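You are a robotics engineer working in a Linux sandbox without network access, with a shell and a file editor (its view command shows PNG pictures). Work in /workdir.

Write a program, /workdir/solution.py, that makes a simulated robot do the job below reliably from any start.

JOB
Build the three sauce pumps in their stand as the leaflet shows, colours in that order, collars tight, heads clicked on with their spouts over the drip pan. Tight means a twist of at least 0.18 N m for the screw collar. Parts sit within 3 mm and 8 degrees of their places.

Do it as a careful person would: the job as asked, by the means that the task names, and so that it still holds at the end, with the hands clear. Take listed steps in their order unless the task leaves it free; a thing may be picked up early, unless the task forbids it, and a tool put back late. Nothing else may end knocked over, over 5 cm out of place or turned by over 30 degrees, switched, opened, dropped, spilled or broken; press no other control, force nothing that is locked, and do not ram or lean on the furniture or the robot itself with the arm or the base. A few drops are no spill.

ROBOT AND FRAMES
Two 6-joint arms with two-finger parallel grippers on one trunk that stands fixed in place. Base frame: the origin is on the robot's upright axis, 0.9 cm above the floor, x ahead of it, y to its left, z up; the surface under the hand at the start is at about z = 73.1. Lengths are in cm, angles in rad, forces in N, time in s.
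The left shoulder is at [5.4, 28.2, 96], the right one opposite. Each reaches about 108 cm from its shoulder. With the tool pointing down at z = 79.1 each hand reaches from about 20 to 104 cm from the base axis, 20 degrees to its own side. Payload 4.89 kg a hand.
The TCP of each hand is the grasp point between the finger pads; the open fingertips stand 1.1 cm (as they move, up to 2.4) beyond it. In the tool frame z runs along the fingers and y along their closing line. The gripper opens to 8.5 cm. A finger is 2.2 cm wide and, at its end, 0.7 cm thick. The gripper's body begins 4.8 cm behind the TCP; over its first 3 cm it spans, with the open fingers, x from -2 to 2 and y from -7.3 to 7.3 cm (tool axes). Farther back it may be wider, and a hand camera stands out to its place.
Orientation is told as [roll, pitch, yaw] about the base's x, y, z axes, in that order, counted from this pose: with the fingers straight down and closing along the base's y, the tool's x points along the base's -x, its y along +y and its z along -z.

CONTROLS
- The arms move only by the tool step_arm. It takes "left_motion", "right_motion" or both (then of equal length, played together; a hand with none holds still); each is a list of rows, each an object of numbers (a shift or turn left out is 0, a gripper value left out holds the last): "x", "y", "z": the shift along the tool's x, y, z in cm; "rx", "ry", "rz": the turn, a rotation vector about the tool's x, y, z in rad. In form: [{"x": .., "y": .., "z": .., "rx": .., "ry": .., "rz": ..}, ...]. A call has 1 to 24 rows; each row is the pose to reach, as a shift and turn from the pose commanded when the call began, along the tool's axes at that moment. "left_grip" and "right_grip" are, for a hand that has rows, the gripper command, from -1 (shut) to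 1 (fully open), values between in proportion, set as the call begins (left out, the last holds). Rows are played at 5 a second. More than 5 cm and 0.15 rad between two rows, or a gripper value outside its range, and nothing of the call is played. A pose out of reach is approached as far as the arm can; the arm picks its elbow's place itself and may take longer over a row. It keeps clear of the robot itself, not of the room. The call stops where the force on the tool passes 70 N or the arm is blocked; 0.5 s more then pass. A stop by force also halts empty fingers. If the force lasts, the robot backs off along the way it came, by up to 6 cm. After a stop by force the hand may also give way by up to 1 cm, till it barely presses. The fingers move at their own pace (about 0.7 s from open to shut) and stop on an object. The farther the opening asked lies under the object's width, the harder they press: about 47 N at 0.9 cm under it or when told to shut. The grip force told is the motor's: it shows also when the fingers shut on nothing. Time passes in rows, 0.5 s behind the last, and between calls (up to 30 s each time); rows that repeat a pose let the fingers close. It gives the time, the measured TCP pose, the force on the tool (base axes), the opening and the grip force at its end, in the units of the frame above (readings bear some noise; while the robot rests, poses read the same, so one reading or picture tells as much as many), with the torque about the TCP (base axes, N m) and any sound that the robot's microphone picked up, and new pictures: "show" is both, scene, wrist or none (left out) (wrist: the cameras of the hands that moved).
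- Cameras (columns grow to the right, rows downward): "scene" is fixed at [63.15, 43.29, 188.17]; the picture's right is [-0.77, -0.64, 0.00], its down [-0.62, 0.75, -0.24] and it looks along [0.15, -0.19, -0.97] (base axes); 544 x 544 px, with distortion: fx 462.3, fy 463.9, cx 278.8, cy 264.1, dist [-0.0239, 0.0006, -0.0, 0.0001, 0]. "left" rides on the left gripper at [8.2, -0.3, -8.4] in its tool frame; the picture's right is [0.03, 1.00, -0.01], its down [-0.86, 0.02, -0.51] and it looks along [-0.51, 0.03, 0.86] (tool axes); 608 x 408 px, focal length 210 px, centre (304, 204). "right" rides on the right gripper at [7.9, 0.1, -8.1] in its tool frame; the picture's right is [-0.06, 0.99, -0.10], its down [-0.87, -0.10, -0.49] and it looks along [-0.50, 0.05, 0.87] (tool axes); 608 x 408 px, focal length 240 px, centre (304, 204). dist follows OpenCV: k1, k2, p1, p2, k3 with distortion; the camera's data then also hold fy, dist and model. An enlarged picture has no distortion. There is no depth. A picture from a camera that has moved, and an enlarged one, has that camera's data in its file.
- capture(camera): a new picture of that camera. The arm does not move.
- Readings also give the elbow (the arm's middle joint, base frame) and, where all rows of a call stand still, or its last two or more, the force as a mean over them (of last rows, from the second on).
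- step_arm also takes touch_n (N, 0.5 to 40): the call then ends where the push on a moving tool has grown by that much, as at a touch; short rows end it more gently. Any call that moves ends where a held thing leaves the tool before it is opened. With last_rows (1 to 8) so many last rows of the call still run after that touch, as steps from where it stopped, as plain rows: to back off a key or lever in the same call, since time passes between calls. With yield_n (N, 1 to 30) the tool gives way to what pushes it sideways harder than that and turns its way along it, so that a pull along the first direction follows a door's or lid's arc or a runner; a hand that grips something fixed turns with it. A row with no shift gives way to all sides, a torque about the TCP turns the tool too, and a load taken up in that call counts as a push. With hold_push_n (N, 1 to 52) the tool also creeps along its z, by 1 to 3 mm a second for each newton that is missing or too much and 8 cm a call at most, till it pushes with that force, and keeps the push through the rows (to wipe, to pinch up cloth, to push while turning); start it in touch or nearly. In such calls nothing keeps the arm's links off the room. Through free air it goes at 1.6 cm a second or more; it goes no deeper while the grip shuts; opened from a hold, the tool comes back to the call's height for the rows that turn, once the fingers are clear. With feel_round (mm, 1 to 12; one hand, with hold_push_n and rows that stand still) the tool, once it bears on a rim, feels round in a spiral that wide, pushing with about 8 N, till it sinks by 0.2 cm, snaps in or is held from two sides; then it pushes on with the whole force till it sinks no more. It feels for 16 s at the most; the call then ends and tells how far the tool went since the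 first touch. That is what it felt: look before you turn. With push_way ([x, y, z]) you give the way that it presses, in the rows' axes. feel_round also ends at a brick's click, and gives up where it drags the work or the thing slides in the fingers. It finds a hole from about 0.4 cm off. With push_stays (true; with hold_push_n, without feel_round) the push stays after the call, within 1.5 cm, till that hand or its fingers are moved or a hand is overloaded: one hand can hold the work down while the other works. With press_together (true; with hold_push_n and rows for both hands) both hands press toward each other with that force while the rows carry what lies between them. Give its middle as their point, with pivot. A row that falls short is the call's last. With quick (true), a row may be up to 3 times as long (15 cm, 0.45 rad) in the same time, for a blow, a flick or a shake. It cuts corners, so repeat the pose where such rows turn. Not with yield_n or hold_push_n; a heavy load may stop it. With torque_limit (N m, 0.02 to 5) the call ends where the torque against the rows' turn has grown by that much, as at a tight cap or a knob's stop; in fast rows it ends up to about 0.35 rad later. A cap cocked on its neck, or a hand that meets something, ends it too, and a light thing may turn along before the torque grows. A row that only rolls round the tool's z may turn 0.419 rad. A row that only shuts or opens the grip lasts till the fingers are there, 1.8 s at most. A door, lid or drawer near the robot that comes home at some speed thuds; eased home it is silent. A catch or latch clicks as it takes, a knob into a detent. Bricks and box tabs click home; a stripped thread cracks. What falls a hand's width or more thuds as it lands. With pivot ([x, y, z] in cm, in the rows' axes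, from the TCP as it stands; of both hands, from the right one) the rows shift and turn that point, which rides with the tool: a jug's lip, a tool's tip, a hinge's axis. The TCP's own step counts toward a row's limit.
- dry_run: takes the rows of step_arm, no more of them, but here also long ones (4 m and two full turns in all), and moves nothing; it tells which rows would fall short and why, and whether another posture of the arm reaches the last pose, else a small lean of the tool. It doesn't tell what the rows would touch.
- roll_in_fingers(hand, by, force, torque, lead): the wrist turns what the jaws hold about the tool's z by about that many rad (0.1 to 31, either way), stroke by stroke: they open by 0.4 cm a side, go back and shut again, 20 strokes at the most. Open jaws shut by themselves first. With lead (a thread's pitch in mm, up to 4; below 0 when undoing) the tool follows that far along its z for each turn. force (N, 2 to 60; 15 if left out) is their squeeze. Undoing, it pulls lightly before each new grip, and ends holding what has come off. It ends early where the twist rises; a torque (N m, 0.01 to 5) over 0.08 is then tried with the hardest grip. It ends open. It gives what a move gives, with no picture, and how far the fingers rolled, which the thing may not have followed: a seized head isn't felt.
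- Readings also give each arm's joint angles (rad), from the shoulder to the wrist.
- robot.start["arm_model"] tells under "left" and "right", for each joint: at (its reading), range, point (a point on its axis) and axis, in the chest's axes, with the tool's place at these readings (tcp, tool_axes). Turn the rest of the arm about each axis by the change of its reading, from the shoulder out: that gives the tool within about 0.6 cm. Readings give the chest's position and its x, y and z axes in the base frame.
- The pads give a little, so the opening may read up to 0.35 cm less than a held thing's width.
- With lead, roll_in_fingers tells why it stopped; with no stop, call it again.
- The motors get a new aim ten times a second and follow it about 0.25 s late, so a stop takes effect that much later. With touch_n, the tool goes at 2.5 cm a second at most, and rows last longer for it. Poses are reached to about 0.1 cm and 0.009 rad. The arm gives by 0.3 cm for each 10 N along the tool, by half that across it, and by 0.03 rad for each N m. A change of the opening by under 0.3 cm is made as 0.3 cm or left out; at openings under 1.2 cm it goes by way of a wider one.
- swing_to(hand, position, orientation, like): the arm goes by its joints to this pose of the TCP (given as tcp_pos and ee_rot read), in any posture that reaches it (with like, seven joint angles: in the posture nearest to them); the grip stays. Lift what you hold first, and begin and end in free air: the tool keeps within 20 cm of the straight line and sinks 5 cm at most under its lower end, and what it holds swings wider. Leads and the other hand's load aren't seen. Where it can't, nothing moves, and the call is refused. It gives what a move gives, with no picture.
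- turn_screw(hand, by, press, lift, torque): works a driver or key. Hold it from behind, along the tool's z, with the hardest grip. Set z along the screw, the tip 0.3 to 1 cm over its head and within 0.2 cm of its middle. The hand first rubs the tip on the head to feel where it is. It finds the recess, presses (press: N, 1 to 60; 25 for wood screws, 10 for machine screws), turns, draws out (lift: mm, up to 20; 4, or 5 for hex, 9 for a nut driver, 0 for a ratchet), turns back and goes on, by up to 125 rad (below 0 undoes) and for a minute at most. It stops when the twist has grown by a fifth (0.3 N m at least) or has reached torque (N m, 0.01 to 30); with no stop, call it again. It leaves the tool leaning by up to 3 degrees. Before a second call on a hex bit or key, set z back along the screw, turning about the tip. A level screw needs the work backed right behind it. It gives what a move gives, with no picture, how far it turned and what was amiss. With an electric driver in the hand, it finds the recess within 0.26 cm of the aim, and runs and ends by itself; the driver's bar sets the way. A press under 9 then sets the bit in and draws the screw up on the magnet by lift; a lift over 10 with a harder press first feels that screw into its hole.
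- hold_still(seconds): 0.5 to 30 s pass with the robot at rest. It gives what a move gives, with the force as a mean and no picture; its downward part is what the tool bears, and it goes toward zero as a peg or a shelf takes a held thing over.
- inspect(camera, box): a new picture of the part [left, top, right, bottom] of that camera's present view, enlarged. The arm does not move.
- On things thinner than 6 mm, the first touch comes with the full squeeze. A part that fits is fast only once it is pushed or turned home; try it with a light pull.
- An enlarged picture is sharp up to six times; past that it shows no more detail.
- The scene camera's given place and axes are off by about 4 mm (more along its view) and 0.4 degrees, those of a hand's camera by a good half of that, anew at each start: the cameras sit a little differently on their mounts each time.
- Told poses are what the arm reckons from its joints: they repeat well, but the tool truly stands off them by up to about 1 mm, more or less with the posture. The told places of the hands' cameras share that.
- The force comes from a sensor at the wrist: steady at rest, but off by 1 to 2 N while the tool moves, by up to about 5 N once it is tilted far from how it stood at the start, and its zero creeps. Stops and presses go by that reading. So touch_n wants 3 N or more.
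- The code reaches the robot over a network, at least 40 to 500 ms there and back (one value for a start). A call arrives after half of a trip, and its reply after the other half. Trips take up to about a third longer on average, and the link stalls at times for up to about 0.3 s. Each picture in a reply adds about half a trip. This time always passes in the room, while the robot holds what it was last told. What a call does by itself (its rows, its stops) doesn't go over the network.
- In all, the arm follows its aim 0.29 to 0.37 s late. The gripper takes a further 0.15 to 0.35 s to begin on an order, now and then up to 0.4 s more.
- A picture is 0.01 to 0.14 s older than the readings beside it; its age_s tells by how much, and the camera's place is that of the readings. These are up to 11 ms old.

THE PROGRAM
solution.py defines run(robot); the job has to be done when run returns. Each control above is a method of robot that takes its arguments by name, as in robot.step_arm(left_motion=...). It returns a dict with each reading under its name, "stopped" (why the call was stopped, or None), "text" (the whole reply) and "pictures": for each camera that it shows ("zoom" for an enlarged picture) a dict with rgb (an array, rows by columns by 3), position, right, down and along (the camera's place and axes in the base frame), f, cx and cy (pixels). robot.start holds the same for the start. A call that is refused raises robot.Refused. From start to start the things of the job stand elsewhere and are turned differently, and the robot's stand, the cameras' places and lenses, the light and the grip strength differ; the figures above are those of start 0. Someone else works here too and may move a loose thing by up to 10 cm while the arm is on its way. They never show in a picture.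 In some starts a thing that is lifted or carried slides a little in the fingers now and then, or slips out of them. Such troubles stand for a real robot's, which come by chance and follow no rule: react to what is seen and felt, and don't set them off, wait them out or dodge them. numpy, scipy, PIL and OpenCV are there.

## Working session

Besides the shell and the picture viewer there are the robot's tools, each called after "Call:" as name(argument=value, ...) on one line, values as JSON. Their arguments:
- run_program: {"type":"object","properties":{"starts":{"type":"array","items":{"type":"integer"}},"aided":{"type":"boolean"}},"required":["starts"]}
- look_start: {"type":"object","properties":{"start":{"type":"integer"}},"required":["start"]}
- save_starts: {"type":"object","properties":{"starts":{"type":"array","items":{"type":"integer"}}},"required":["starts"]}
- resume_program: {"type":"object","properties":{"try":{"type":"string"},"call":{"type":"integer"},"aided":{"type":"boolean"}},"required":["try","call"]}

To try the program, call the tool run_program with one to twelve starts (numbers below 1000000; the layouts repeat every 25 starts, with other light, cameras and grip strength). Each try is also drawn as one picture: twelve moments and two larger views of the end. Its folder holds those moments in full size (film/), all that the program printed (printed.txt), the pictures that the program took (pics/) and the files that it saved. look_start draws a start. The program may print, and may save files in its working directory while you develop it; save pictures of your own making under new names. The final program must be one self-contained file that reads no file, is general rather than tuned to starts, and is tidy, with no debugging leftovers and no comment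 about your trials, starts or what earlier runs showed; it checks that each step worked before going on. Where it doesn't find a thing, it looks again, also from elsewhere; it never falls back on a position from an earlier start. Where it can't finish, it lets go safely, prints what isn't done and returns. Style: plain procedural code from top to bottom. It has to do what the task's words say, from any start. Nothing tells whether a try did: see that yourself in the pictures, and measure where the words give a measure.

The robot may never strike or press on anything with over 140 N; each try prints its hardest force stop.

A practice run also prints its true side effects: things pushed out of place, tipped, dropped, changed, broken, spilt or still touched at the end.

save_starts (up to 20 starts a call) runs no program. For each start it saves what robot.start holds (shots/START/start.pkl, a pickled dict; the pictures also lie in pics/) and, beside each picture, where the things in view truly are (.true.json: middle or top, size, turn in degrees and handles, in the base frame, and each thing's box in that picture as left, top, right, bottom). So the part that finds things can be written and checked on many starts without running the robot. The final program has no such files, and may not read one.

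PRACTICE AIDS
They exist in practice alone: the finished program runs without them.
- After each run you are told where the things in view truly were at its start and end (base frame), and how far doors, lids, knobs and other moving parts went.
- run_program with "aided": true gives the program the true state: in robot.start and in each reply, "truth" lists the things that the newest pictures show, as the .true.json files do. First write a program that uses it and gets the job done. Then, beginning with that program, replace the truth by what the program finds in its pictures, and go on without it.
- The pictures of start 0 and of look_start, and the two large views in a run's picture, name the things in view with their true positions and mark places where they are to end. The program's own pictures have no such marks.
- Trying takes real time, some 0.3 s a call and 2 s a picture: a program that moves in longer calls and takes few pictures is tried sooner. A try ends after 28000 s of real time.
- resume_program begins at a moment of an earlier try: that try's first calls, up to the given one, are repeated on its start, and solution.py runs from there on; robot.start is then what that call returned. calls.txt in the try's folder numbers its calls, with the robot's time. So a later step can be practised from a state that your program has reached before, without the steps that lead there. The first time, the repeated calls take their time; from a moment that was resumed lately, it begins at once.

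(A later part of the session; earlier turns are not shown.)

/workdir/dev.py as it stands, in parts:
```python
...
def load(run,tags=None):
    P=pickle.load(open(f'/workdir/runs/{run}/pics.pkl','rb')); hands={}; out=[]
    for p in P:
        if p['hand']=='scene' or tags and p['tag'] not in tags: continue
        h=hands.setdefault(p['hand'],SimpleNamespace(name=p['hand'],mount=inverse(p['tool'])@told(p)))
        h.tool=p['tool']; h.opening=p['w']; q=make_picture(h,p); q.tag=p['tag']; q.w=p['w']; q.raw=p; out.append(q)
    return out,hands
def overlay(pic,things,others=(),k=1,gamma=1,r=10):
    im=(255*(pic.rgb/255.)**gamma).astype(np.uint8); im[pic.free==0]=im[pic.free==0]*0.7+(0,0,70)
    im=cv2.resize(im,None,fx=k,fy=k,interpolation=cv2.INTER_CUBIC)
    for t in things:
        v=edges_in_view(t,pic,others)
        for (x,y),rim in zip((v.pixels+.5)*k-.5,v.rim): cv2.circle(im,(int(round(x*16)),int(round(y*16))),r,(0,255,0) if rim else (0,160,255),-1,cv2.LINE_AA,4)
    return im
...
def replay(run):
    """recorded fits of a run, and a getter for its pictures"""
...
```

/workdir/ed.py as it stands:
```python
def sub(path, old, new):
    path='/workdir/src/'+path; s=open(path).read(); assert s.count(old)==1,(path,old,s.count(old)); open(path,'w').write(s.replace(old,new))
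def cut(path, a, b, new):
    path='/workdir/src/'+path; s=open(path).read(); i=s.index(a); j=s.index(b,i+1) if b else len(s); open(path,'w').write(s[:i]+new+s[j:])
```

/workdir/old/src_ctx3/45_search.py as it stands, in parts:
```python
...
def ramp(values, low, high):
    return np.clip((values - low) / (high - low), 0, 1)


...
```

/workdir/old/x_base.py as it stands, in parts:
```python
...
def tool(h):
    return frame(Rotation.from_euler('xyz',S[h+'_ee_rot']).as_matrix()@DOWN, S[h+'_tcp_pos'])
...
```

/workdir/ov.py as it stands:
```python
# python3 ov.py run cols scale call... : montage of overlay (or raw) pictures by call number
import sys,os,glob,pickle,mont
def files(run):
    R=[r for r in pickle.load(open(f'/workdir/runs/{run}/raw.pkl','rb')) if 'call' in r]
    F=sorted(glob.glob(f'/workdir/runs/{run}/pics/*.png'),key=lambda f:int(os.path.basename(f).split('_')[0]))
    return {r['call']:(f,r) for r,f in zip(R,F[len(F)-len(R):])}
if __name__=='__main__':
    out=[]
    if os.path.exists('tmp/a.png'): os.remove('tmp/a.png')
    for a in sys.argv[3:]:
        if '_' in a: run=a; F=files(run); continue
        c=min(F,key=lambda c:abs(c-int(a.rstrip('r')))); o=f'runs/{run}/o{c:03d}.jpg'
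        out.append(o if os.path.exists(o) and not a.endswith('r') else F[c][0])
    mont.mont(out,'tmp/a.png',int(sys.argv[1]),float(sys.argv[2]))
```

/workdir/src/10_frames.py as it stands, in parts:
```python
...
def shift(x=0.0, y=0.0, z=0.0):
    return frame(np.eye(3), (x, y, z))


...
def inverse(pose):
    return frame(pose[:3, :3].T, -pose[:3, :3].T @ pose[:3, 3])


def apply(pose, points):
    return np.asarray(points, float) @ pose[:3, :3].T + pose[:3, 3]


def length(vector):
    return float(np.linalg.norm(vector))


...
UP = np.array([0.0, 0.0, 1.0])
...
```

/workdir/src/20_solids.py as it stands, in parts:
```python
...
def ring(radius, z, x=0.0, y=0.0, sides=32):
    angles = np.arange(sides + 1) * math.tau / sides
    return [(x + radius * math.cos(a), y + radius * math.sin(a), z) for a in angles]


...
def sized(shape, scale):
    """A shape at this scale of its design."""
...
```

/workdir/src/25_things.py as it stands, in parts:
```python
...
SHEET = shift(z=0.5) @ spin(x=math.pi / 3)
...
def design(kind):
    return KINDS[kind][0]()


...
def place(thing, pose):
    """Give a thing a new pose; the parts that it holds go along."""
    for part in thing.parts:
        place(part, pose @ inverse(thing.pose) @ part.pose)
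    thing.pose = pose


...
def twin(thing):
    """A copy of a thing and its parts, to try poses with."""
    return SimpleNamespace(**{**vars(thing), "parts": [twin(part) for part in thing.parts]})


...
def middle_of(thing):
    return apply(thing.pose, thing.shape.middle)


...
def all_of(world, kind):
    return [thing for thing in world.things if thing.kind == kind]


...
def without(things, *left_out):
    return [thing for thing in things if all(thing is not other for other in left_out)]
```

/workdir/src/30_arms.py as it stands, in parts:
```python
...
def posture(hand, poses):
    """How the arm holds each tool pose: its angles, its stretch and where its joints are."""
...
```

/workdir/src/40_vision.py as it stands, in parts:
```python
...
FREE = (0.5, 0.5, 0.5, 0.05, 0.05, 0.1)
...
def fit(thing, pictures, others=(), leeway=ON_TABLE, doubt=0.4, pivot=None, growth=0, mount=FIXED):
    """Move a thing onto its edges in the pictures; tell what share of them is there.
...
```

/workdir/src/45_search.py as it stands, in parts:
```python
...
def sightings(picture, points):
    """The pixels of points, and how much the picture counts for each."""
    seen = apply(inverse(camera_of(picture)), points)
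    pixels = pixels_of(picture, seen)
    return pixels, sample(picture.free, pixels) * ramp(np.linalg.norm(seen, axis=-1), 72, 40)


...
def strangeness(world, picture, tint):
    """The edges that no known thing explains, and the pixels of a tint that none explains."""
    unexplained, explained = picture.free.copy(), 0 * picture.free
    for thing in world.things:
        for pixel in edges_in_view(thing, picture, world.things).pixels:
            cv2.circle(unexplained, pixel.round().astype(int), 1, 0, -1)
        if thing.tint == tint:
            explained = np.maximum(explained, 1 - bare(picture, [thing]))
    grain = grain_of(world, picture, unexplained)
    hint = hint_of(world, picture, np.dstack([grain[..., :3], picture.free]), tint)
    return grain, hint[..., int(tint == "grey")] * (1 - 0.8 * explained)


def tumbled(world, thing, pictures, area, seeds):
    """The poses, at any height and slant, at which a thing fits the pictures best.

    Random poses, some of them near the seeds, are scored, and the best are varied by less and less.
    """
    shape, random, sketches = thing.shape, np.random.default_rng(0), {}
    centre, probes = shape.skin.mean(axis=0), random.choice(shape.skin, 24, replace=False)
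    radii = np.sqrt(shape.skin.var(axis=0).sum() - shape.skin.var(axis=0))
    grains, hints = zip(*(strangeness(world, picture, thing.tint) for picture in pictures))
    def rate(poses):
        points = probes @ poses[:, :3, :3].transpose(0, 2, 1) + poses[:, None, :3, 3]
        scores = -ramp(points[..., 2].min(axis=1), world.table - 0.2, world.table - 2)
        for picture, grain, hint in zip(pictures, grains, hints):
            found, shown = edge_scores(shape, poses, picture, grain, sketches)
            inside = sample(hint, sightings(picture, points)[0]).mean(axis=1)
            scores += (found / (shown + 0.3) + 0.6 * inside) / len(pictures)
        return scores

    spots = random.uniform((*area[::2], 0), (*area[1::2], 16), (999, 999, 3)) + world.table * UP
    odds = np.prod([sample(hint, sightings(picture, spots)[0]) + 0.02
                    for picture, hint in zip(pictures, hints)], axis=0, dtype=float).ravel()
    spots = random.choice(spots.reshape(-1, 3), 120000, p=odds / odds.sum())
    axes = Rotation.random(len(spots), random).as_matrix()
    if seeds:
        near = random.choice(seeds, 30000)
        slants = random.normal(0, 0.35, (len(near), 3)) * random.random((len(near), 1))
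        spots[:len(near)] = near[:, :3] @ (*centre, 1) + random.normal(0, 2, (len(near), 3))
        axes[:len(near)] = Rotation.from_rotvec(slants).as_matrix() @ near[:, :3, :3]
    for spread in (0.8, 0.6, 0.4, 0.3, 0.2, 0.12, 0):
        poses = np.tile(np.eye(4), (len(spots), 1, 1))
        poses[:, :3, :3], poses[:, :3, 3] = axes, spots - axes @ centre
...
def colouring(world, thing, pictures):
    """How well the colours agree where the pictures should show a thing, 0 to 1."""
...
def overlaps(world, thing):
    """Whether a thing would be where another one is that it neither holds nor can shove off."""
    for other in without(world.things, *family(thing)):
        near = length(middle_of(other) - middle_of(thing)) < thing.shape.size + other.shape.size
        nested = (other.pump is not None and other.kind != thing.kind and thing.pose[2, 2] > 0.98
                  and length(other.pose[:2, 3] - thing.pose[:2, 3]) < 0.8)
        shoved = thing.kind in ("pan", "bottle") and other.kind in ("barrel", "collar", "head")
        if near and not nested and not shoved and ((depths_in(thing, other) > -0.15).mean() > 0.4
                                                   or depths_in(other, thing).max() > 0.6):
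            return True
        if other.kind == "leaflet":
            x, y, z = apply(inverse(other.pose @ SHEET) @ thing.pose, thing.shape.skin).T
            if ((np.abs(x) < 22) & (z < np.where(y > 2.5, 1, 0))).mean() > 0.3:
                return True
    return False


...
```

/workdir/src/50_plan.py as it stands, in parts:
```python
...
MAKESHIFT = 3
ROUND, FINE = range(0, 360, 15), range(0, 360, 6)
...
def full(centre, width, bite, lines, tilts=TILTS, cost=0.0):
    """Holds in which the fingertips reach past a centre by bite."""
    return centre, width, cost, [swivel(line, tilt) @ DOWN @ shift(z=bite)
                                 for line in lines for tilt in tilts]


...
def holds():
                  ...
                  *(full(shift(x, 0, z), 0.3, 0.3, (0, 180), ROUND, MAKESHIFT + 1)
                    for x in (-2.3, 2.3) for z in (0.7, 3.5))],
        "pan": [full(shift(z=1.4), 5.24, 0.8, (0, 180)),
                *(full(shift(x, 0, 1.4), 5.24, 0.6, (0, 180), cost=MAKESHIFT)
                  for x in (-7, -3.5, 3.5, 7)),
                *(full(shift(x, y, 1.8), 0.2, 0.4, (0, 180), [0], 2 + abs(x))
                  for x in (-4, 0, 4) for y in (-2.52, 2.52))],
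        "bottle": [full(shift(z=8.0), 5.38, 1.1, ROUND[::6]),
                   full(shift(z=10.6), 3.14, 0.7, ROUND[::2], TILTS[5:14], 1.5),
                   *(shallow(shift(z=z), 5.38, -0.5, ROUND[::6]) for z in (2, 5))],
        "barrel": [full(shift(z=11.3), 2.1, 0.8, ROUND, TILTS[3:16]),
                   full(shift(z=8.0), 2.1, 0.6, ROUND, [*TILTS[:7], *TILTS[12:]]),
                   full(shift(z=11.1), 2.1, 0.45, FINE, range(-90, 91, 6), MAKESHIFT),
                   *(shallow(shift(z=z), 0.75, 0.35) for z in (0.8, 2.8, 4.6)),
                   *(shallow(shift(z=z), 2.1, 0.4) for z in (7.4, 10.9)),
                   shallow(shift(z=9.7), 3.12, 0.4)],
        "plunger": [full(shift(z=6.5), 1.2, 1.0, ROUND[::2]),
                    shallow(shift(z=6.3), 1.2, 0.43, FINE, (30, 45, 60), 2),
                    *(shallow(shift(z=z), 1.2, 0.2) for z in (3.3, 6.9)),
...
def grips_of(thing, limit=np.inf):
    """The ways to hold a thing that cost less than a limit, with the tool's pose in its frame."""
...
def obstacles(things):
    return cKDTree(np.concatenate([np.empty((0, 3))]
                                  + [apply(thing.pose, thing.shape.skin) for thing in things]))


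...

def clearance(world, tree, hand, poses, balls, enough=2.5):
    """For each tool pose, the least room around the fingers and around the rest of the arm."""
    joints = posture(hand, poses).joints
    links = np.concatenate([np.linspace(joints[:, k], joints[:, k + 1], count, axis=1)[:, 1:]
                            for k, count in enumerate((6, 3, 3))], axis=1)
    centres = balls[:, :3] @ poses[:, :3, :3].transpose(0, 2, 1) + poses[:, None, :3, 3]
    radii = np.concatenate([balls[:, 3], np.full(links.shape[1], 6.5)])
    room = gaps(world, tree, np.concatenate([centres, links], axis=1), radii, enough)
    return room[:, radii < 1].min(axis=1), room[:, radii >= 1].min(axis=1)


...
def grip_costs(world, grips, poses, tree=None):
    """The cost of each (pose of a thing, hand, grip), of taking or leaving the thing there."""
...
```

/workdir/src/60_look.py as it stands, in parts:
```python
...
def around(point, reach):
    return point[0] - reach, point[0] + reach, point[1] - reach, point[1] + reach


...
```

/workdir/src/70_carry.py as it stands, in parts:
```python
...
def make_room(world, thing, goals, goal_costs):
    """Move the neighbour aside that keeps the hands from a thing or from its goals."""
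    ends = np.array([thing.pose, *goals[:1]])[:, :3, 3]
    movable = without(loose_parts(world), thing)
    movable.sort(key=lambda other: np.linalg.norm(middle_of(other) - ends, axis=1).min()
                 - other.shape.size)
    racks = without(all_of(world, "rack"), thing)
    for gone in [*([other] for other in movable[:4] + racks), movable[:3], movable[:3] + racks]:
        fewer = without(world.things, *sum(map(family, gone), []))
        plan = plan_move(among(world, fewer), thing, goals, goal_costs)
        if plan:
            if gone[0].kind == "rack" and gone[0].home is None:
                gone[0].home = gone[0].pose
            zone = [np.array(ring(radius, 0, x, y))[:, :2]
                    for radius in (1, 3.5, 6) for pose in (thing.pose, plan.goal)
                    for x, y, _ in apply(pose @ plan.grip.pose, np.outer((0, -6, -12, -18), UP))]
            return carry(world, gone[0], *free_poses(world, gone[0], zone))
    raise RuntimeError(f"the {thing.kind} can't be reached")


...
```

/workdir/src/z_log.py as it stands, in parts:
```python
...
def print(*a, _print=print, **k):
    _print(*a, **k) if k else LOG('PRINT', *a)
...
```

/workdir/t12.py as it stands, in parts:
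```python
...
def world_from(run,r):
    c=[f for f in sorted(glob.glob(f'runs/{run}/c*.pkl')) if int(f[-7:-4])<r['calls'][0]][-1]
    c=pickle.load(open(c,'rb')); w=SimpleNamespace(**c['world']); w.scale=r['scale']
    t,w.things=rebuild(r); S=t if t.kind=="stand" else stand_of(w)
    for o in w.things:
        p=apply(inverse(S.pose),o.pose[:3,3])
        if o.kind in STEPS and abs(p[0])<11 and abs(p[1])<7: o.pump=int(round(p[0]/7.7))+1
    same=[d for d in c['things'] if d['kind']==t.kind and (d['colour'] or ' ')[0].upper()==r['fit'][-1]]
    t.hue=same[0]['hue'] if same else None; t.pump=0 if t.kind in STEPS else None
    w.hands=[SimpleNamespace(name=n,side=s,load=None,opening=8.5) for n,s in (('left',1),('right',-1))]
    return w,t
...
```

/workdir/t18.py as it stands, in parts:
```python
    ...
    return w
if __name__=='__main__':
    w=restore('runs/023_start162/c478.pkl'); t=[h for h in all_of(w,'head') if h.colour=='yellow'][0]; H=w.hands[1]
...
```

Call:
run_program(starts=[21,24,23,47,49], aided=true)

```text
start 21: the program ran to its end; ended at 3082 s after 823 calls; force stops 0; side effects: none; picture: runs/035_start21/film.png
truly, at the start (base frame, cm): pump stand middle [87.6, 22.0, 77.0], turned 177.0 degrees; pump bottle middle [108.6, 65.2, 79.9], turned 53.0 degrees; pump barrel middle [87.6, 73.6, 75.5], turned -26.0 degrees; pump plunger middle [85.7, 58.4, 78.6], turned 70.0 degrees; name plate middle [95.2, -12.6, 77.1], turned -88.0 degrees; pump bottle middle [66.3, 51.2, 79.9], turned 34.0 degrees; pump barrel middle [89.0, 62.7, 80.3], turned -144.0 degrees; pump plunger middle [85.9, 53.1, 78.6], turned 161.0 degrees; name plate middle [91.9, -12.7, 77.1], turned -88.0 degrees; pump bottle middle [80.2, 36.1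, 79.9], turned -17.0 degrees; pump barrel middle [98.5, 42.9, 75.5], turned 160.0 degrees; pump plunger middle [86.1, 47.9, 78.6], turned -31.0 degrees; name plate middle [88.6, -12.8, 77.1], turned -88.0 degrees; drip pan middle [68.8, 27.2, 75.5], turned -102.0 degrees; screw collar middle [81.2, -26.1, 76.0], turned 73.0 degrees; pump head middle [63.8, -14.6, 75.9], turned -22.0 degrees
truly, at the end (base frame, cm): pump stand middle [76.0, 16.0, 77.0], turned -90.0 degrees; pump bottle middle [79.4, 23.6, 80.6], turned 90.0 degrees; pump plunger middle [79.4, 8.3, 87.6], turned 54.0 degrees; name plate middle [75.9, 23.6, 79.1], turned -89.0 degrees; pump bottle middle [79.4, 15.9, 80.6], turned -1.0 degrees; pump plunger middle [79.4, 16.0, 87.6], turned 142.0 degrees; name plate middle [75.9, 16.0, 79.1], turned -90.0 degrees; pump bottle middle [79.4, 8.3, 80.6], turned 0.0 degrees; name plate middle [75.9, 8.3, 79.1], turned -90.0 degrees; drip pan middle [71.7, 16.1, 76.3], turned 90.0 degrees; screw collar middle [79.4, 23.6, 86.2], turned 149.0 degrees; pump head middle [76.5, 23.6, 91.3], turned -90.0 degrees; screw collar middle [79.4, 8.3, 86.2], turned 49.0 degrees; pump head middle [76.5, 16.0, 91.3], turned -91.0 degrees; screw collar middle [79.4, 15.9, 86.2], turned -40.0 degrees; pump head middle [76.4, 8.3, 91.2], turned -91.0 degrees

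start 24: the program ran to its end; ended at 2052 s after 644 calls; force stops 0; side effects: none; picture: runs/035_start24/film.png
truly, at the start (base frame, cm): pump stand middle [91.4, 18.1, 75.6], turned -94.0 degrees; pump bottle middle [91.9, 64.1, 78.5], turned 54.0 degrees; pump barrel middle [94.9, 35.2, 74.1], turned 93.0 degrees; pump plunger middle [91.2, 54.7, 77.2], turned -176.0 degrees; name plate middle [89.6, -17.6, 75.8], turned -90.0 degrees; pump bottle middle [77.0, 43.9, 78.5], turned -99.0 degrees; pump barrel middle [68.8, 24.2, 74.1], turned 14.0 degrees; pump plunger middle [90.9, 49.4, 77.2], turned 165.0 degrees; name plate middle [92.9, -17.0, 75.8], turned -90.0 degrees; pump bottle middle [83.3, 39.3, 78.5], turned -101.0 degrees; pump barrel middle [91.8, 40.5, 78.5], turned -110.0 degrees; pump plunger middle [90.5, 44.1, 77.2], turned -81.0 degrees; name plate middle [86.2, -15.4, 75.8], turned -92.0 degrees; drip pan middle [77.9, 21.4, 74.1], turned -86.0 degrees; screw collar middle [69.5, 10.4, 74.6], turned -133.0 degrees; pump head middle [71.1, -17.7, 74.5], turned 27.0 degrees
truly, at the end (base frame, cm): pump stand middle [81.9, 16.0, 75.6], turned -90.0 degrees; pump bottle middle [85.5, 23.7, 79.3], turned 0.0 degrees; pump plunger middle [85.4, 8.3, 86.3], turned -83.0 degrees; name plate middle [81.9, 23.6, 77.7], turned -90.0 degrees; pump bottle middle [85.4, 16.0, 79.3], turned -90.0 degrees; pump barrel middle [85.4, 16.0, 80.7], turned 20.0 degrees; pump plunger middle [85.4, 16.0, 86.3], turned 162.0 degrees; name plate middle [81.9, 16.0, 77.7], turned -90.0 degrees; pump bottle middle [85.5, 8.3, 79.3], turned -89.0 degrees; name plate middle [81.9, 8.2, 77.7], turned -90.0 degrees; drip pan middle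 [77.6, 16.1, 74.9], turned 90.0 degrees; screw collar middle [85.5, 23.7, 85.0], turned -172.0 degrees; pump head middle [82.6, 23.7, 90.1], turned -91.0 degrees; screw collar middle [85.4, 16.0, 85.0], turned 116.0 degrees; pump head middle [82.4, 16.0, 90.0], turned -91.0 degrees; screw collar middle [85.5, 8.3, 85.0], turned -94.0 degrees

start 23: the program ran to its end; ended at 1773 s after 522 calls; force stops 0; side effects: none; picture: runs/035_start23/film.png
truly, at the start (base frame, cm): pump stand middle [81.4, 1.0, 77.0], turned -79.0 degrees; pump bottle middle [71.6, 38.5, 79.9], turned 1.0 degrees; pump barrel middle [73.3, 30.5, 75.5], turned 111.0 degrees; pump plunger middle [82.3, 46.4, 78.7], turned -147.0 degrees; name plate middle [79.9, -28.8, 77.2], turned -113.0 degrees; pump bottle middle [62.3, 46.5, 79.9], turned 7.0 degrees; pump barrel middle [97.3, -2.2, 75.5], turned -16.0 degrees; pump plunger middle [83.4, 41.1, 78.7], turned 94.0 degrees; name plate middle [83.0, -29.9, 77.2], turned -113.0 degrees; pump bottle middle [61.6, 34.9, 79.9], turned -8.0 degrees; pump barrel middle [87.3, 23.6, 76.5], turned 101.0 degrees; pump plunger middle [84.5, 35.8, 78.7], turned -43.0 degrees; name plate middle [76.9, -26.8, 77.2], turned -113.0 degrees; drip pan middle [73.0, 22.2, 75.5], turned 177.0 degrees; screw collar middle [67.2, -6.9, 76.0], turned 9.0 degrees; pump head middle [104.0, -35.2, 75.8], turned 46.0 degrees
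truly, at the end (base frame, cm): pump stand middle [73.9, -2.1, 77.0], turned -90.0 degrees; pump bottle middle [77.5, 5.7, 80.7], turned -2.0 degrees; name plate middle [73.9, 5.7, 79.1], turned -90.0 degrees; pump bottle middle [77.5, -2.1, 80.7], turned -1.0 degrees; pump plunger middle [77.5, -2.1, 87.9], turned 69.0 degrees; name plate middle [73.9, -2.0, 79.1], turned -91.0 degrees; pump bottle middle [77.5, -10.0, 80.7], turned -89.0 degrees; pump plunger middle [77.5, -10.0, 87.9], turned -91.0 degrees; name plate middle [73.9, -9.9, 79.1], turned -91.0 degrees; drip pan middle [69.6, -2.2, 76.3], turned 89.0 degrees; screw collar middle [77.5, -2.1, 86.5], turned -31.0 degrees; pump head middle [74.5, 5.7, 91.7], turned -90.0 degrees; screw collar middle [77.5, -10.0, 86.5], turned 70.0 degrees; pump head middle [74.4, -2.2, 91.6], turned -90.0 degrees; screw collar middle [77.5, 5.7, 86.5], turned -90.0 degrees; pump head middle [74.5, -10.0, 91.7], turned -90.0 degrees

start 47: the program ran to its end; ended at 1862 s after 746 calls; force stops 0; side effects: none; picture: runs/035_start47/film.png
truly, at the start (base frame, cm): pump stand middle [92.7, 20.1, 75.8], turned 91.0 degrees; pump bottle middle [72.1, 57.8, 78.8], turned 54.0 degrees; pump barrel middle [71.2, 46.3, 74.3], turned -74.0 degrees; pump plunger middle [87.5, 56.9, 77.5], turned 69.0 degrees; name plate middle [100.1, -19.9, 76.0], turned -108.0 degrees; pump bottle middle [114.1, 40.7, 78.8], turned -59.0 degrees; pump barrel middle [80.9, 46.3, 74.3], turned -1.0 degrees; pump plunger middle [88.2, 51.5, 77.5], turned 154.0 degrees; name plate middle [96.8, -18.8, 76.0], turned -108.0 degrees; pump bottle middle [65.4, 36.3, 78.8], turned 1.0 degrees; pump barrel middle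 [78.1, 25.4, 74.3], turned 21.0 degrees; pump plunger middle [89.0, 46.1, 77.5], turned 99.0 degrees; name plate middle [93.5, -17.6, 76.0], turned -108.0 degrees; drip pan middle [70.8, 20.1, 74.3], turned -93.0 degrees; screw collar middle [63.7, 12.9, 74.8], turned -37.0 degrees; pump head middle [82.9, -11.6, 74.6], turned -91.0 degrees
truly, at the end (base frame, cm): pump stand middle [79.9, 18.0, 75.8], turned -90.0 degrees; pump bottle middle [83.5, 26.0, 79.6], turned 0.0 degrees; pump barrel middle [71.2, 46.3, 74.3], turned -74.0 degrees; pump plunger middle [91.5, 65.2, 77.5], turned -29.0 degrees; name plate middle [79.9, 25.9, 78.0], turned -90.0 degrees; pump bottle middle [114.1, 40.7, 78.8], turned -59.0 degrees; pump barrel middle [80.9, 46.3, 74.3], turned -1.0 degrees; pump plunger middle [86.0, 65.2, 77.5], turned 57.0 degrees; name plate middle [79.9, 18.0, 78.0], turned -90.0 degrees; pump bottle middle [83.6, 10.1, 79.6], turned 0.0 degrees; pump barrel middle [76.1, 2.0, 74.3], turned 92.0 degrees; pump plunger middle [80.5, 65.2, 77.5], turned 1.0 degrees; name plate middle [79.8, 10.1, 78.0], turned -91.0 degrees; drip pan middle [75.6, 18.2, 75.1], turned -90.0 degrees; screw collar middle [63.7, 12.9, 74.8], turned -37.0 degrees; pump head middle [82.9, -11.6, 74.6], turned -91.0 degrees

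start 49: the program ran to its end; ended at 2169 s after 604 calls; force stops 0; side effects: none; picture: runs/035_start49/film.png
truly, at the start (base frame, cm): pump stand middle [91.4, 18.2, 75.6], turned -94.0 degrees; pump bottle middle [91.9, 64.1, 78.5], turned 54.0 degrees; pump barrel middle [94.9, 35.2, 74.1], turned 93.0 degrees; pump plunger middle [91.2, 54.7, 77.2], turned -176.0 degrees; name plate middle [89.6, -17.6, 75.8], turned -90.0 degrees; pump bottle middle [77.0, 44.0, 78.5], turned -99.0 degrees; pump barrel middle [68.8, 24.2, 74.1], turned 14.0 degrees; pump plunger middle [90.8, 49.5, 77.2], turned 165.0 degrees; name plate middle [92.9, -16.9, 75.8], turned -90.0 degrees; pump bottle middle [83.3, 39.3, 78.5], turned -101.0 degrees; pump barrel middle [91.8, 40.6, 78.5], turned -110.0 degrees; pump plunger middle [90.5, 44.2, 77.2], turned -81.0 degrees; name plate middle [86.2, -15.3, 75.8], turned -92.0 degrees; drip pan middle [77.9, 21.4, 74.1], turned -86.0 degrees; screw collar middle [69.5, 10.4, 74.6], turned -133.0 degrees; pump head middle [71.1, -17.7, 74.5], turned 27.0 degrees
truly, at the end (base frame, cm): pump stand middle [82.0, 16.1, 75.6], turned -90.0 degrees; pump bottle middle [85.6, 23.8, 79.3], turned 0.0 degrees; pump barrel middle [85.4, 8.4, 80.7], turned 34.0 degrees; pump plunger middle [85.4, 8.4, 86.3], turned 162.0 degrees; name plate middle [82.0, 23.8, 77.7], turned -91.0 degrees; pump bottle middle [85.4, 16.1, 79.3], turned -91.0 degrees; pump plunger middle [85.5, 16.1, 86.3], turned 163.0 degrees; name plate middle [81.9, 16.1, 77.7], turned -91.0 degrees; pump bottle middle [85.4, 8.3, 79.3], turned -89.0 degrees; pump barrel middle [85.6, 23.8, 80.7], turned -129.0 degrees; pump plunger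 middle [85.6, 23.8, 86.3], turned -85.0 degrees; name plate middle [81.9, 8.4, 77.7], turned -91.0 degrees; drip pan middle [77.8, 16.2, 74.9], turned 90.0 degrees; screw collar middle [85.6, 23.8, 85.0], turned 177.0 degrees; pump head middle [82.7, 23.8, 90.1], turned -91.0 degrees; screw collar middle [85.4, 16.1, 85.0], turned 98.0 degrees
```

```bash
cd /workdir; for s in 21 24 23 49; do echo == $s; grep -E "PRINT|glimpses|block |CRASH" runs/035_start$s/log.txt | cut -c1-70 | tr -d "'" | head -24 | tr '\n' ';'; echo; done; echo == 47; awk '/checkpoint bottle/{f=1} f' runs/035_start47/log.txt | grep -E "PRINT|PLAN|state|~" | cut -c1-200 | head -24
```

```text
== 21
50@133 block 0.39 [ 91.96 -12.68  74.55] t0 y92;58@188 block 0.76 [ 91.85 -12.75  74.56] t0 y92;65@229   glimpses [0.34];72@263   glimpses [];80@294   glimpses [];88@326   glimpses [];97@363   glimpses [0.34];104@395   glimpses [];111@425   glimpses [];119@460   glimpses [];126@488   glimpses [];133@517   glimpses [];142@554   glimpses [];149@583   glimpses [];156@612   glimpses [];164@648   glimpses [];172@682   glimpses [];181@719   glimpses [];188@749   glimpses [];196@784   glimpses [];203@816   glimpses [];211@848   glimpses [0.34];219@881   glimpses [];219@881 PRINT a barrel was not found;
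== 24
49@111 block 0.49 [ 89.56 -16.36  73.13] t0 y89;57@162 block 0.65 [ 89.51 -16.38  73.15] t0 y89;65@207   glimpses [0.72];73@237   glimpses [0.72];141@423 PRINT the collar is not where it was seen; trying again;150@444   glimpses [0.80];157@464   glimpses [0.76];336@985 PRINT the barrel slipped out of the fingers; trying again;345@1007   glimpses [0.70];352@1036   glimpses [0.76];438@1293 PRINT the plunger slipped out of the fingers; trying again;447@1313   glimpses [0.55];454@1339   glimpses [0.82];588@1897 PRINT a head is not home; trying again;595@1916   glimpses [0.63, 0.40, 0.32];604@1950   glimpses [0.64];612@1972   glimpses [0.80];620@1995   glimpses [0.77];644@2052 PRINT The three pumps are built.;
== 23
49@112 block 0.50 [ 79.89 -28.4   74.57] t0 y67;57@163 block 0.69 [ 79.86 -28.53  74.57] t0 y67;65@207   glimpses [0.81];73@236   glimpses [0.82];263@800 PRINT the barrel is not where it was seen; trying again;272@821   glimpses [0.82];279@845   glimpses [0.82];522@1773 PRINT The three pumps are built.;
== 49
49@125 block 0.52 [ 89.48 -16.42  73.15] t0 y89;57@178 block 0.72 [ 89.48 -16.44  73.15] t0 y89;65@223   glimpses [];73@258   glimpses [];81@291   glimpses [];88@320   glimpses [];95@352   glimpses [];103@388   glimpses [];110@417   glimpses [];119@453   glimpses [];126@481   glimpses [];134@514   glimpses [];142@548   glimpses [0.68];149@579   glimpses [0.70];604@2169 PRINT The three pumps are built.;
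== 47
218@607 PLAN bottleR 0s [72.21 57.81 73.35] t0 y54 left w5.4 take [72.21 57.81 82.29] t180 y-126 leave [83.51 25.97 83.03] t180 y180 
232@645 PLAN bottleB 0s [114.4   40.56  73.35] t0 y30 NONE
232@645 PLAN bottleB 0s [114.4   40.56  73.35] t0 y120 NONE
232@645 PLAN bottleB 0s [114.4   40.56  73.35] t0 y-150 NONE
232@645 PLAN bottleB 0s [114.4   40.56  73.35] t0 y-60 NONE
232@645 PLAN bottleB 0s [114.4   40.56  73.35] t0 y-60 NONE
232@645 PLAN bottleB 0s [114.4   40.56  73.35] t0 y-60 NONE
232@645 PLAN bottleB 0s [114.4   40.56  73.35] t0 y-60 NONE
232@645 PLAN bottleB 0s [114.4   40.56  73.35] t0 y-60 NONE
232@645 PLAN bottleB 0s [114.4   40.56  73.35] t0 y-60 left w3.1 take [112.92  40.57  84.75] t120 y180 leave [82.76 16.7  85.49] t120 y-120 
232@645 PLAN rack 0s [88.17 51.42 73.35] t0 y-82 left w5.0 take [94.09 52.2  83.56] t180 y-82 leave [86.   59.13 83.56] t180 y180 
244@677 PLAN bottleB 0s [114.4   40.56  73.35] t0 y-60 NONE
244@677 PLAN bottleB 0s [114.4   40.56  73.35] t0 y30 NONE
244@677 PLAN bottleB 0s [114.4   40.56  73.35] t0 y120 NONE
244@677 PLAN bottleB 0s [114.4   40.56  73.35] t0 y-150 NONE
244@677 PLAN bottleB 0s [114.4   40.56  73.35] t0 y-150 NONE
244@677 PLAN bottleB 0s [114.4   40.56  73.35] t0 y-150 NONE
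244@677 PLAN bottleB 0s [114.4   40.56  73.35] t0 y-150 NONE
244@677 PLAN bottleB 0s [114.4   40.56  73.35] t0 y-150 NONE
244@677 PLAN bottleB 0s [114.4   40.56  73.35] t0 y-150 left w3.1 take [112.92  40.57  84.75] t120 y180 leave [82.76 16.7  85.49] t120 y-120 
244@677 PLAN rack 0s [86.   65.1  73.35] t0 y180 left w5.0 take [86.   59.13 83.56] t180 y180 leave [86.   59.13 83.56] t180 y180 
256@704 PLAN bottleB 0s [114.4   40.56  73.35] t0 y-150 NONE
256@704 PLAN bottleB 0s [114.4   40.56  73.35] t0 y-60 NONE
256@704 PLAN bottleB 0s [114.4   40.56  73.35] t0 y30 NONE
```

```bash
cd /workdir; ls runs/035_start21/*.pkl runs/035_start49/*.pkl runs/035_start24/*.pkl | tr '\n' ' '; cat > t20.py <<'EOF'
from dev import *
import sys, dev
def world_at(run, k=0):
    c=pickle.load(open(sorted(glob.glob(f'runs/{run}/c*.pkl'))[k],'rb')); w=SimpleNamespace(**c['world'],things=[],hands=[SimpleNamespace(**h) for h in c['hands']])
    for d in c['things']: w.things.append(SimpleNamespace(shape=sized(design(d['kind']), d.pop('scale')), **d))
    for t in w.things: t.parts=[w.things[i] for i in t.parts]
    return w
def cases(run, limit=400):
    w=world_at(run); b=max(all_of(w,'barrel'),key=lambda t:middle_of(t)[2]); w.things=without(w.things,b)
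    R,pics,F=replay(run); last=int(sorted(glob.glob(f'runs/{run}/c*.pkl'))[0][-7:-4])
    for r in R:
        if r['fit']=='barrel' and len(r['calls'])==3 and r['calls'][-1]<min(last,limit):
            P=pics(r['calls']); vis=[float(sightings(p,apply(b.pose,b.shape.skin[::20])[None])[1].mean()) for p in P]
            if min(vis)>.3 and length(r['before'][:2,3]-middle_of(b)[:2])<17: yield w,b,r,P,vis
if __name__=='__main__':
  for run in sys.argv[1:]:
    for w,b,r,P,vis in cases(run):
        t=twin(b); s=fit(t,P,w.things,leeway=FREE,doubt=.3); c=colouring(w,t,P)
        t0=time.time(); T=tumbled(w,b,P,around(r['before'][:3,3],18),[]); d=[round(length(apply(p,b.shape.middle)-middle_of(b))+5*length(p[:3,2]-b.pose[:3,2]),1) for p in T]
        print(run[-2:],r['calls'],'got %.2f'%r['share'],np.round(vis,1),'true fit %.2f col %.2f'%(s,c),'overl',overlaps(w,t),'tumbled best',min(d),'rank',int(np.argmin(d)),'%.0fs'%(time.time()-t0),flush=True)
EOF
OMP_NUM_THREADS=1 timeout 550 python3 t20.py 035_start21 > tmp/o1.txt 2>&1 & OMP_NUM_THREADS=1 timeout 550 python3 t20.py 035_start49 035_start24 > tmp/o2.txt 2>&1; wait; echo; cat tmp/o1.txt tmp/o2.txt
```

```text
runs/035_start21/c399.pkl runs/035_start21/c456.pkl runs/035_start21/c502.pkl runs/035_start21/c522.pkl runs/035_start21/c570.pkl runs/035_start21/c633.pkl runs/035_start21/c686.pkl runs/035_start21/c742.pkl runs/035_start21/c813.pkl runs/035_start21/c818.pkl runs/035_start21/raw.pkl runs/035_start24/c077.pkl runs/035_start24/c204.pkl runs/035_start24/c250.pkl runs/035_start24/c268.pkl runs/035_start24/c316.pkl runs/035_start24/c398.pkl runs/035_start24/c477.pkl runs/035_start24/c532.pkl runs/035_start24/c634.pkl runs/035_start24/c639.pkl runs/035_start24/raw.pkl runs/035_start49/c153.pkl runs/035_start49/c260.pkl runs/035_start49/c306.pkl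 runs/035_start49/c324.pkl runs/035_start49/c370.pkl runs/035_start49/c430.pkl runs/035_start49/c482.pkl runs/035_start49/c539.pkl runs/035_start49/c594.pkl runs/035_start49/c599.pkl runs/035_start49/raw.pkl 
21 [75, 77, 80] got 0.00 [0.9 1.  0.5] true fit 0.70 col 1.00 overl False tumbled best 25.2 rank 17 5s
21 [299, 301, 304] got 0.00 [0.9 1.  0.5] true fit 0.70 col 1.00 overl False tumbled best 23.5 rank 14 5s
21 [391, 393, 396] got 0.72 [1. 1. 1.] true fit 0.72 col 1.00 overl False tumbled best 0.5 rank 1 5s
49 [60, 62, 65] got 0.00 [1. 1. 1.] true fit 0.67 col 1.00 overl False tumbled best 0.3 rank 19 4s
49 [137, 139, 142] got 0.68 [0.5 1.  0.5] true fit 0.67 col 1.00 overl False tumbled best 5.8 rank 19 5s
49 [144, 146, 149] got 0.70 [1. 1. 1.] true fit 0.69 col 1.00 overl False tumbled best 1.0 rank 0 5s
24 [60, 62, 65] got 0.72 [1. 1. 1.] true fit 0.72 col 1.00 overl False tumbled best 0.6 rank 1 4s
24 [68, 70, 73] got 0.72 [1. 1. 1.] true fit 0.72 col 1.00 overl False tumbled best 0.2 rank 4 4s
```

```bash
cd /workdir; cat > t21.py <<'EOF'
from t20 import *
rows=[]
for run,k in (('035_start21',0),('035_start49',0)):
    w,b,r,P,vis=list(cases(run))[k]
    T=tumbled(w,b,P,around(r['before'][:3,3],18),[]); ts=[]
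    for p in T[:10]: t=twin(b); place(t,p); ts.append(t)
    print([tuple(np.round(middle_of(t)-(0,0,w.table)).astype(int).tolist()) for t in ts])
    ims=[overlay(p,ts) for p in P[:2]]
    g,h=strangeness(w,P[0],'grey'); ims.append(np.uint8(np.dstack([h,g[...,0],h*0])*255))
    rows.append(np.hstack([cv2.resize(i,(456,306),interpolation=cv2.INTER_AREA) for i in ims]))
cv2.imwrite('tmp/a.png',np.vstack(rows)[...,::-1])
EOF
OMP_NUM_THREADS=1 python3 t21.py
```

```text
[(103, 48, 5), (104, 49, 4), (102, 48, 6), (103, 48, 5), (102, 48, 5), (104, 49, 4), (106, 48, 3), (105, 48, 3), (103, 49, 4), (107, 48, 2)]
[(112, 42, 4), (112, 42, 3), (113, 41, 3), (112, 42, 3), (112, 42, 3), (112, 42, 3), (112, 42, 3), (113, 42, 3), (113, 42, 3), (113, 44, 4)]
```

View /workdir/tmp/a.png

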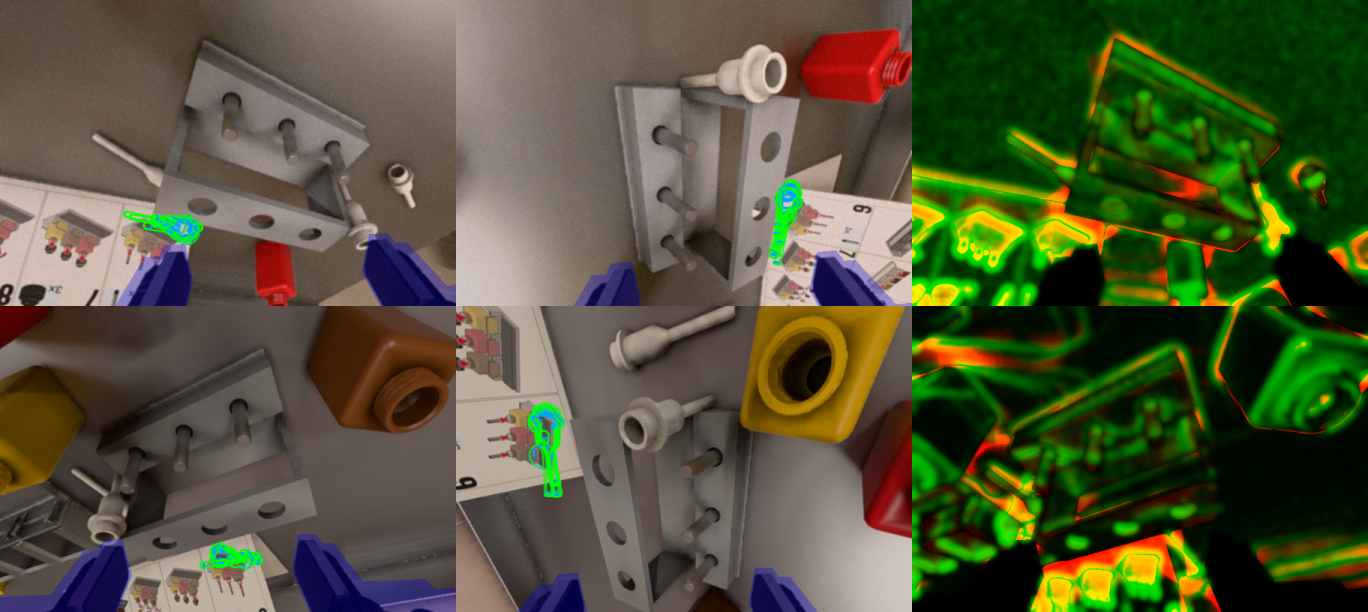

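```bash
cd /workdir; cat > /tmp/e.py <<'EOF'
from ed import *
sub('45_search.py', '''        if thing.tint == tint:
''', '''        if thing.tint == tint or thing.kind == "leaflet":
''')
sub('45_search.py', '''def tumbled(world''', '''def in_leaflet(world, points):
    """For each point, whether it lies in the leaflet's printed face or behind it."""
    inside = np.zeros(points.shape[:-1], bool)
    for leaflet in all_of(world, "leaflet"):
        x, y, z = np.moveaxis(apply(inverse(leaflet.pose @ SHEET), points), -1, 0)
        inside |= (np.abs(x) < 22) & (z < np.where(y > 2.5, 1, 0))
    return inside


def tumbled(world''')
sub('45_search.py', '''world.table - 0.2, world.table - 2)
''', '''world.table - 0.2, world.table - 2)
        scores -= ramp(in_leaflet(world, points).mean(axis=1), 0.2, 1)
''')
sub('45_search.py', '''                    for picture, hint in zip(pictures, hints)], axis=0, dtype=float).ravel()
''', '''                    for picture, hint in zip(pictures, hints)], axis=0, dtype=float).ravel()
    odds *= ~in_leaflet(world, spots).ravel() + 0.001
''')
sub('45_search.py', '''        if other.kind == "leaflet":
            x, y, z = apply(inverse(other.pose @ SHEET) @ thing.pose, thing.shape.skin).T
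            if ((np.abs(x) < 22) & (z < np.where(y > 2.5, 1, 0))).mean() > 0.3:
                return True
    return False
''', '''    return in_leaflet(world, apply(thing.pose, thing.shape.skin)).mean() > 0.3
''')
sub('50_plan.py', '''def clearance(world, tree, hand, poses, balls, enough=2.5):
    """For each tool pose, the least room around the fingers and around the rest of the arm."""
    joints = posture(hand, poses).joints
    links = np.concatenate([np.linspace(joints[:, k], joints[:, k + 1], count, axis=1)[:, 1:]
                            for k, count in enumerate((6, 3, 3))], axis=1)
''', '''def links_of(hand, poses):
    """For each tool pose, points along the arm from the elbow to the wrist."""
    joints = posture(hand, poses).joints
    return np.concatenate([np.linspace(joints[:, k], joints[:, k + 1], count, axis=1)[:, 1:]
                           for k, count in enumerate((6, 3, 3))], axis=1)


def ground_under(world, hand, tool):
    """The places (x, y) over which hand and arm hang low as they come to a pose."""
    poses = np.array([tool @ shift(z=-back) for back in (0, 6, 12, 18)])
    points = np.concatenate([poses[:, :3, 3], *links_of(hand, poses[:2])])
    low = points[points[:, 2] < max(world.table + 19, tool[2, 3] + 1)]
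    return np.concatenate([ring(radius, 0, x, y) for radius in (1, 3.5, 6) for x, y, _ in low])[:, :2]


def clearance(world, tree, hand, poses, balls, enough=2.5):
    """For each tool pose, the least room around the fingers and around the rest of the arm."""
    links = links_of(hand, poses)
''')
sub('50_plan.py', '''    return np.concatenate([ring(radius, 0, x, y) for radius in (1, 3.5, 6) for x, y, _ in low])[:, :2]
''', '''    return np.vstack([ring(radius, 0, x, y) for radius in (1, 3.5, 6) for x, y, _ in low])[:, :2]
''')
sub('70_carry.py', '''            zone = [np.array(ring(radius, 0, x, y))[:, :2]
                    for radius in (1, 3.5, 6) for pose in (thing.pose, plan.goal)
                    for x, y, _ in apply(pose @ plan.grip.pose, np.outer((0, -6, -12, -18), UP))]
''', '''            zone = [ground_under(world, plan.hand, pose @ plan.grip.pose)
                    for pose in (thing.pose, plan.goal)]
''')
sub('50_plan.py', '''TILTS[5:14], 1.5),
''', '''TILTS[5:14], 1.5),
                   full(shift(z=10.6), 3.14, 0.7, FINE, (-66, -57, -51, 51, 57, 66), MAKESHIFT),
''')
EOF
PYTHONPATH=. python3 /tmp/e.py; OMP_NUM_THREADS=1 timeout 550 python3 t20.py 035_start21 > tmp/o1.txt 2>&1 & OMP_NUM_THREADS=1 timeout 550 python3 t20.py 035_start49 035_start24 > tmp/o2.txt 2>&1; wait; cat tmp/o1.txt tmp/o2.txt | cut -d' ' -f1-4,14-
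cat > t22.py <<'EOF'
from t20 import *
import dev
w=world_at('035_start47',3); b=max(all_of(w,'bottle'),key=lambda t:t.pose[0,3]); b.pump=1
tree=obstacles(without(w.things,*all_of(w,'bottle'))); G=grips_of(b); p0=b.pose
for dx in (-1,-.3,0,1,2):
    p=shift(dx)@p0
    for tr in (None,tree):
        c=grip_costs(w,G,[p],tr)[0,0]; k=np.argsort(c)[:3]
        print(dx,'free' if tr is None else 'tree',np.isfinite(c).sum(),[('%.1f'%c[i],'w%.1f'%G[i].width,'t%.0f'%math.degrees(math.acos(-(p@G[i].pose)[2,2])),'h%.0f'%math.degrees(math.atan2((p@G[i].pose)[1,2],(p@G[i].pose)[0,2])),'s%.1f'%posture(w.hands[0],p@G[i].pose).stretch) for i in k if np.isfinite(c[i])])
EOF
OMP_NUM_THREADS=1 python3 t22.py | tr -d "'"; grep -h -A8 "PLAN bottle.*w3\.[01] " runs/0[123]*/log.txt | grep -E "held|PRINT|grasped" | cut -c1-110 | head -20
```

```text
21 [75, 77, 80] col 1.00 overl False tumbled best 0.3 rank 1 5s
21 [299, 301, 304] col 1.00 overl False tumbled best 0.4 rank 0 5s
21 [391, 393, 396] 1.00 overl False tumbled best 0.3 rank 0 5s
49 [60, 62, 65] 1.00 overl False tumbled best 0.3 rank 0 5s
49 [137, 139, 142] col 1.00 overl False tumbled best 5.8 rank 19 5s
49 [144, 146, 149] 1.00 overl False tumbled best 0.8 rank 0 5s
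24 [60, 62, 65] 1.00 overl False tumbled best 0.5 rank 0 4s
24 [68, 70, 73] 1.00 overl False tumbled best 0.3 rank 2 4s
-1 free 36 [(3.4, w3.1, t60, h-0, s79.2), (4.6, w3.1, t51, h-0, s80.0), (4.6, w3.1, t51, h-6, s80.0)]
-1 tree 15 [(4.6, w3.1, t51, h6, s80.2), (4.8, w3.1, t57, h6, s79.6), (4.9, w3.1, t57, h12, s80.0)]
-0.3 free 26 [(3.5, w3.1, t60, h-0, s80.0), (4.9, w3.1, t57, h-0, s80.1), (4.9, w3.1, t57, h-6, s80.1)]
-0.3 tree 10 [(4.9, w3.1, t57, h6, s80.3), (5.3, w3.1, t57, h-12, s80.4), (14.3, w3.1, t51, h-0, s80.7)]
0 free 23 [(3.6, w3.1, t60, h-0, s80.3), (4.9, w3.1, t57, h-0, s80.4), (4.9, w3.1, t57, h-6, s80.4)]
0 tree 8 [(12.0, w3.1, t57, h6, s80.6), (13.9, w3.1, t57, h-12, s80.7), (19.9, w3.1, t51, h-0, s81.0)]
1 free 3 [(22.1, w3.1, t60, h-0, s81.3), (24.2, w3.1, t66, h-0, s81.3), (24.7, w3.1, t66, h-6, s81.3)]
1 tree 1 [(23.2, w3.1, t60, h-0, s81.3)]
2 free 0 []
2 tree 0 []
196@594   grasped w 3.04/3.04
200@605   held bottleR 0.87 d [0.13 0.06 0.23] 0.7deg [87.54 33.59 80.89] t0 y89 hue 0.15/0.01
202@608   held bottleR 0.87 d [-0.    0.    0.01] 0.2deg [87.47 33.89 81.08] t0 y89 hue 0.15/0.01
351@1052   grasped w 2.99/3.03
354@1059   held bottleR 0.90 d [ 0.2  -0.02  0.14] 0.8deg [83.54  3.83 81.28] t1 y180 hue 0.25/0.21
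392@1193   grasped w 2.97/2.96
395@1200   held bottleR 0.87 d [0.17 0.02 0.16] 0.2deg [81.37 25.61 82.32] t0 y91 hue 0.11/0.02
527@2013   grasped w 2.99/2.99
531@2024   held bottleR 0.86 d [-0.1  -0.03  0.1 ] 0.6deg [79.45 23.73 82.41] t0 y89 hue 0.04/-0.03
237@663   grasped w 4.96/4.97
240@669   held rack 0.71 d [0.02 0.02 0.02] 0.1deg [85.87 65.1  75.83] t0 y-180
249@692   grasped w 4.96/4.97
252@696   held rack 0.72 d [ 0.01 -0.01  0.01] 0.1deg [85.96 65.13 75.87] t0 y-180
261@720   grasped w 4.96/4.97
264@723   held rack 0.71 d [-0.02 -0.02  0.04] 0.0deg [86.   65.11 75.78] t0 y180
273@747   grasped w 4.96/4.97
276@751   held rack 0.71 d [-0.01 -0.    0.04] 0.1deg [86.08 65.09 75.83] t0 y180
285@774   grasped w 4.96/4.97
288@777   held rack 0.69 d [ 0.03 -0.04  0.03] 0.3deg [85.96 65.03 75.77] t0 y-180
297@801   grasped w 4.96/4.97
```

```bash
cd /workdir; sed -i 's/(-66, -57, -51, 51, 57, 66)/(-60, -54, 54, 60)/' src/50_plan.py; cat > solution.py <<'EOF'
def show(r):
    print(r['stopped'], r['clock'], r['left_tcp_pos'], r['left_ee_rot'], r['left_contact_force'], r['left_grip_width'], r['left_finger_force'])
def run(robot):
    show(robot.start)
    robot.inspect(camera='left', box=[104, 100, 504, 368])
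    show(robot.step_arm(left_motion=[dict(z=-0.5 * k) for k in range(1, 15)]))
    robot.inspect(camera='left', box=[104, 100, 504, 368])
    show(robot.step_arm(left_motion=[dict(z=-0.5 * k) for k in range(1, 15)]))
    robot.inspect(camera='left', box=[104, 100, 504, 368])
EOF
```

```text
(no output)
```

Call:
resume_program(try="034_start22", call=241)

```text
start 22: the program ran to its end; ended at 699 s after 5 calls; force stops 0; side effects: none; picture: runs/036_start22/film.png
truly, at the start (base frame, cm): pump stand middle [92.7, 20.1, 75.8], turned 91.0 degrees; pump bottle middle [72.1, 57.8, 78.8], turned 54.0 degrees; pump barrel middle [71.2, 46.3, 74.3], turned -74.0 degrees; pump plunger middle [87.5, 56.9, 77.5], turned 69.0 degrees; name plate middle [100.1, -19.9, 76.0], turned -108.0 degrees; pump bottle middle [114.1, 40.7, 78.8], turned -59.0 degrees; pump barrel middle [80.9, 46.3, 74.3], turned -1.0 degrees; pump plunger middle [88.2, 51.5, 77.5], turned 154.0 degrees; name plate middle [96.8, -18.8, 76.0], turned -108.0 degrees; pump bottle middle [65.3, 36.3, 78.8], turned 1.0 degrees; pump barrel middle [78.1, 25.4, 74.3], turned 21.0 degrees; pump plunger middle [88.9, 46.1, 77.5], turned 99.0 degrees; name plate middle [93.5, -17.6, 76.0], turned -107.0 degrees; drip pan middle [70.8, 20.1, 74.3], turned -93.0 degrees; screw collar middle [63.7, 12.9, 74.8], turned -37.0 degrees; pump head middle [82.9, -11.6, 74.6], turned -91.0 degrees
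truly, at the end (base frame, cm): pump stand middle [79.8, 18.0, 75.8], turned -90.0 degrees; pump bottle middle [83.5, 26.0, 79.6], turned 0.0 degrees; pump barrel middle [71.2, 46.3, 74.3], turned -74.0 degrees; pump plunger middle [87.5, 56.9, 77.5], turned 69.0 degrees; name plate middle [79.9, 26.0, 78.0], turned -90.0 degrees; pump bottle middle [121.9, 38.1, 76.8], turned -107.0 degrees; pump barrel middle [80.9, 46.3, 74.3], turned -1.0 degrees; pump plunger middle [88.2, 51.5, 77.5], turned 154.0 degrees; name plate middle [79.8, 18.0, 78.0], turned -90.0 degrees; pump bottle middle [65.3, 36.3, 78.8], turned 1.0 degrees; pump barrel middle [77.9, 36.0, 74.3], turned 93.0 degrees; pump plunger middle [88.9, 46.1, 77.5], turned 99.0 degrees; name plate middle [79.8, 10.1, 78.0], turned -91.0 degrees; drip pan middle [75.4, 18.1, 75.1], turned -90.0 degrees; screw collar middle [63.7, 12.9, 74.8], turned -37.0 degrees; pump head middle [82.9, -11.6, 74.6], turned -91.0 degrees
None 694.2 [112.92, 40.65, 87.38] [0.007, -1.046, 0.038] [4.0, 3.3, -1.6] 3.13 39.5
stopped in row 4 (left hand): the held thing left the tool; the commanded pose is now the measured one 695.6 [111.33, 40.59, 88.28] [0.009, -1.047, 0.038] [3.9, 3.3, -1.0] 1.91 0.1
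None 699.1 [105.26, 40.27, 91.81] [0.009, -1.047, 0.038] [4.4, 2.6, -0.8] 1.91 0.1
```

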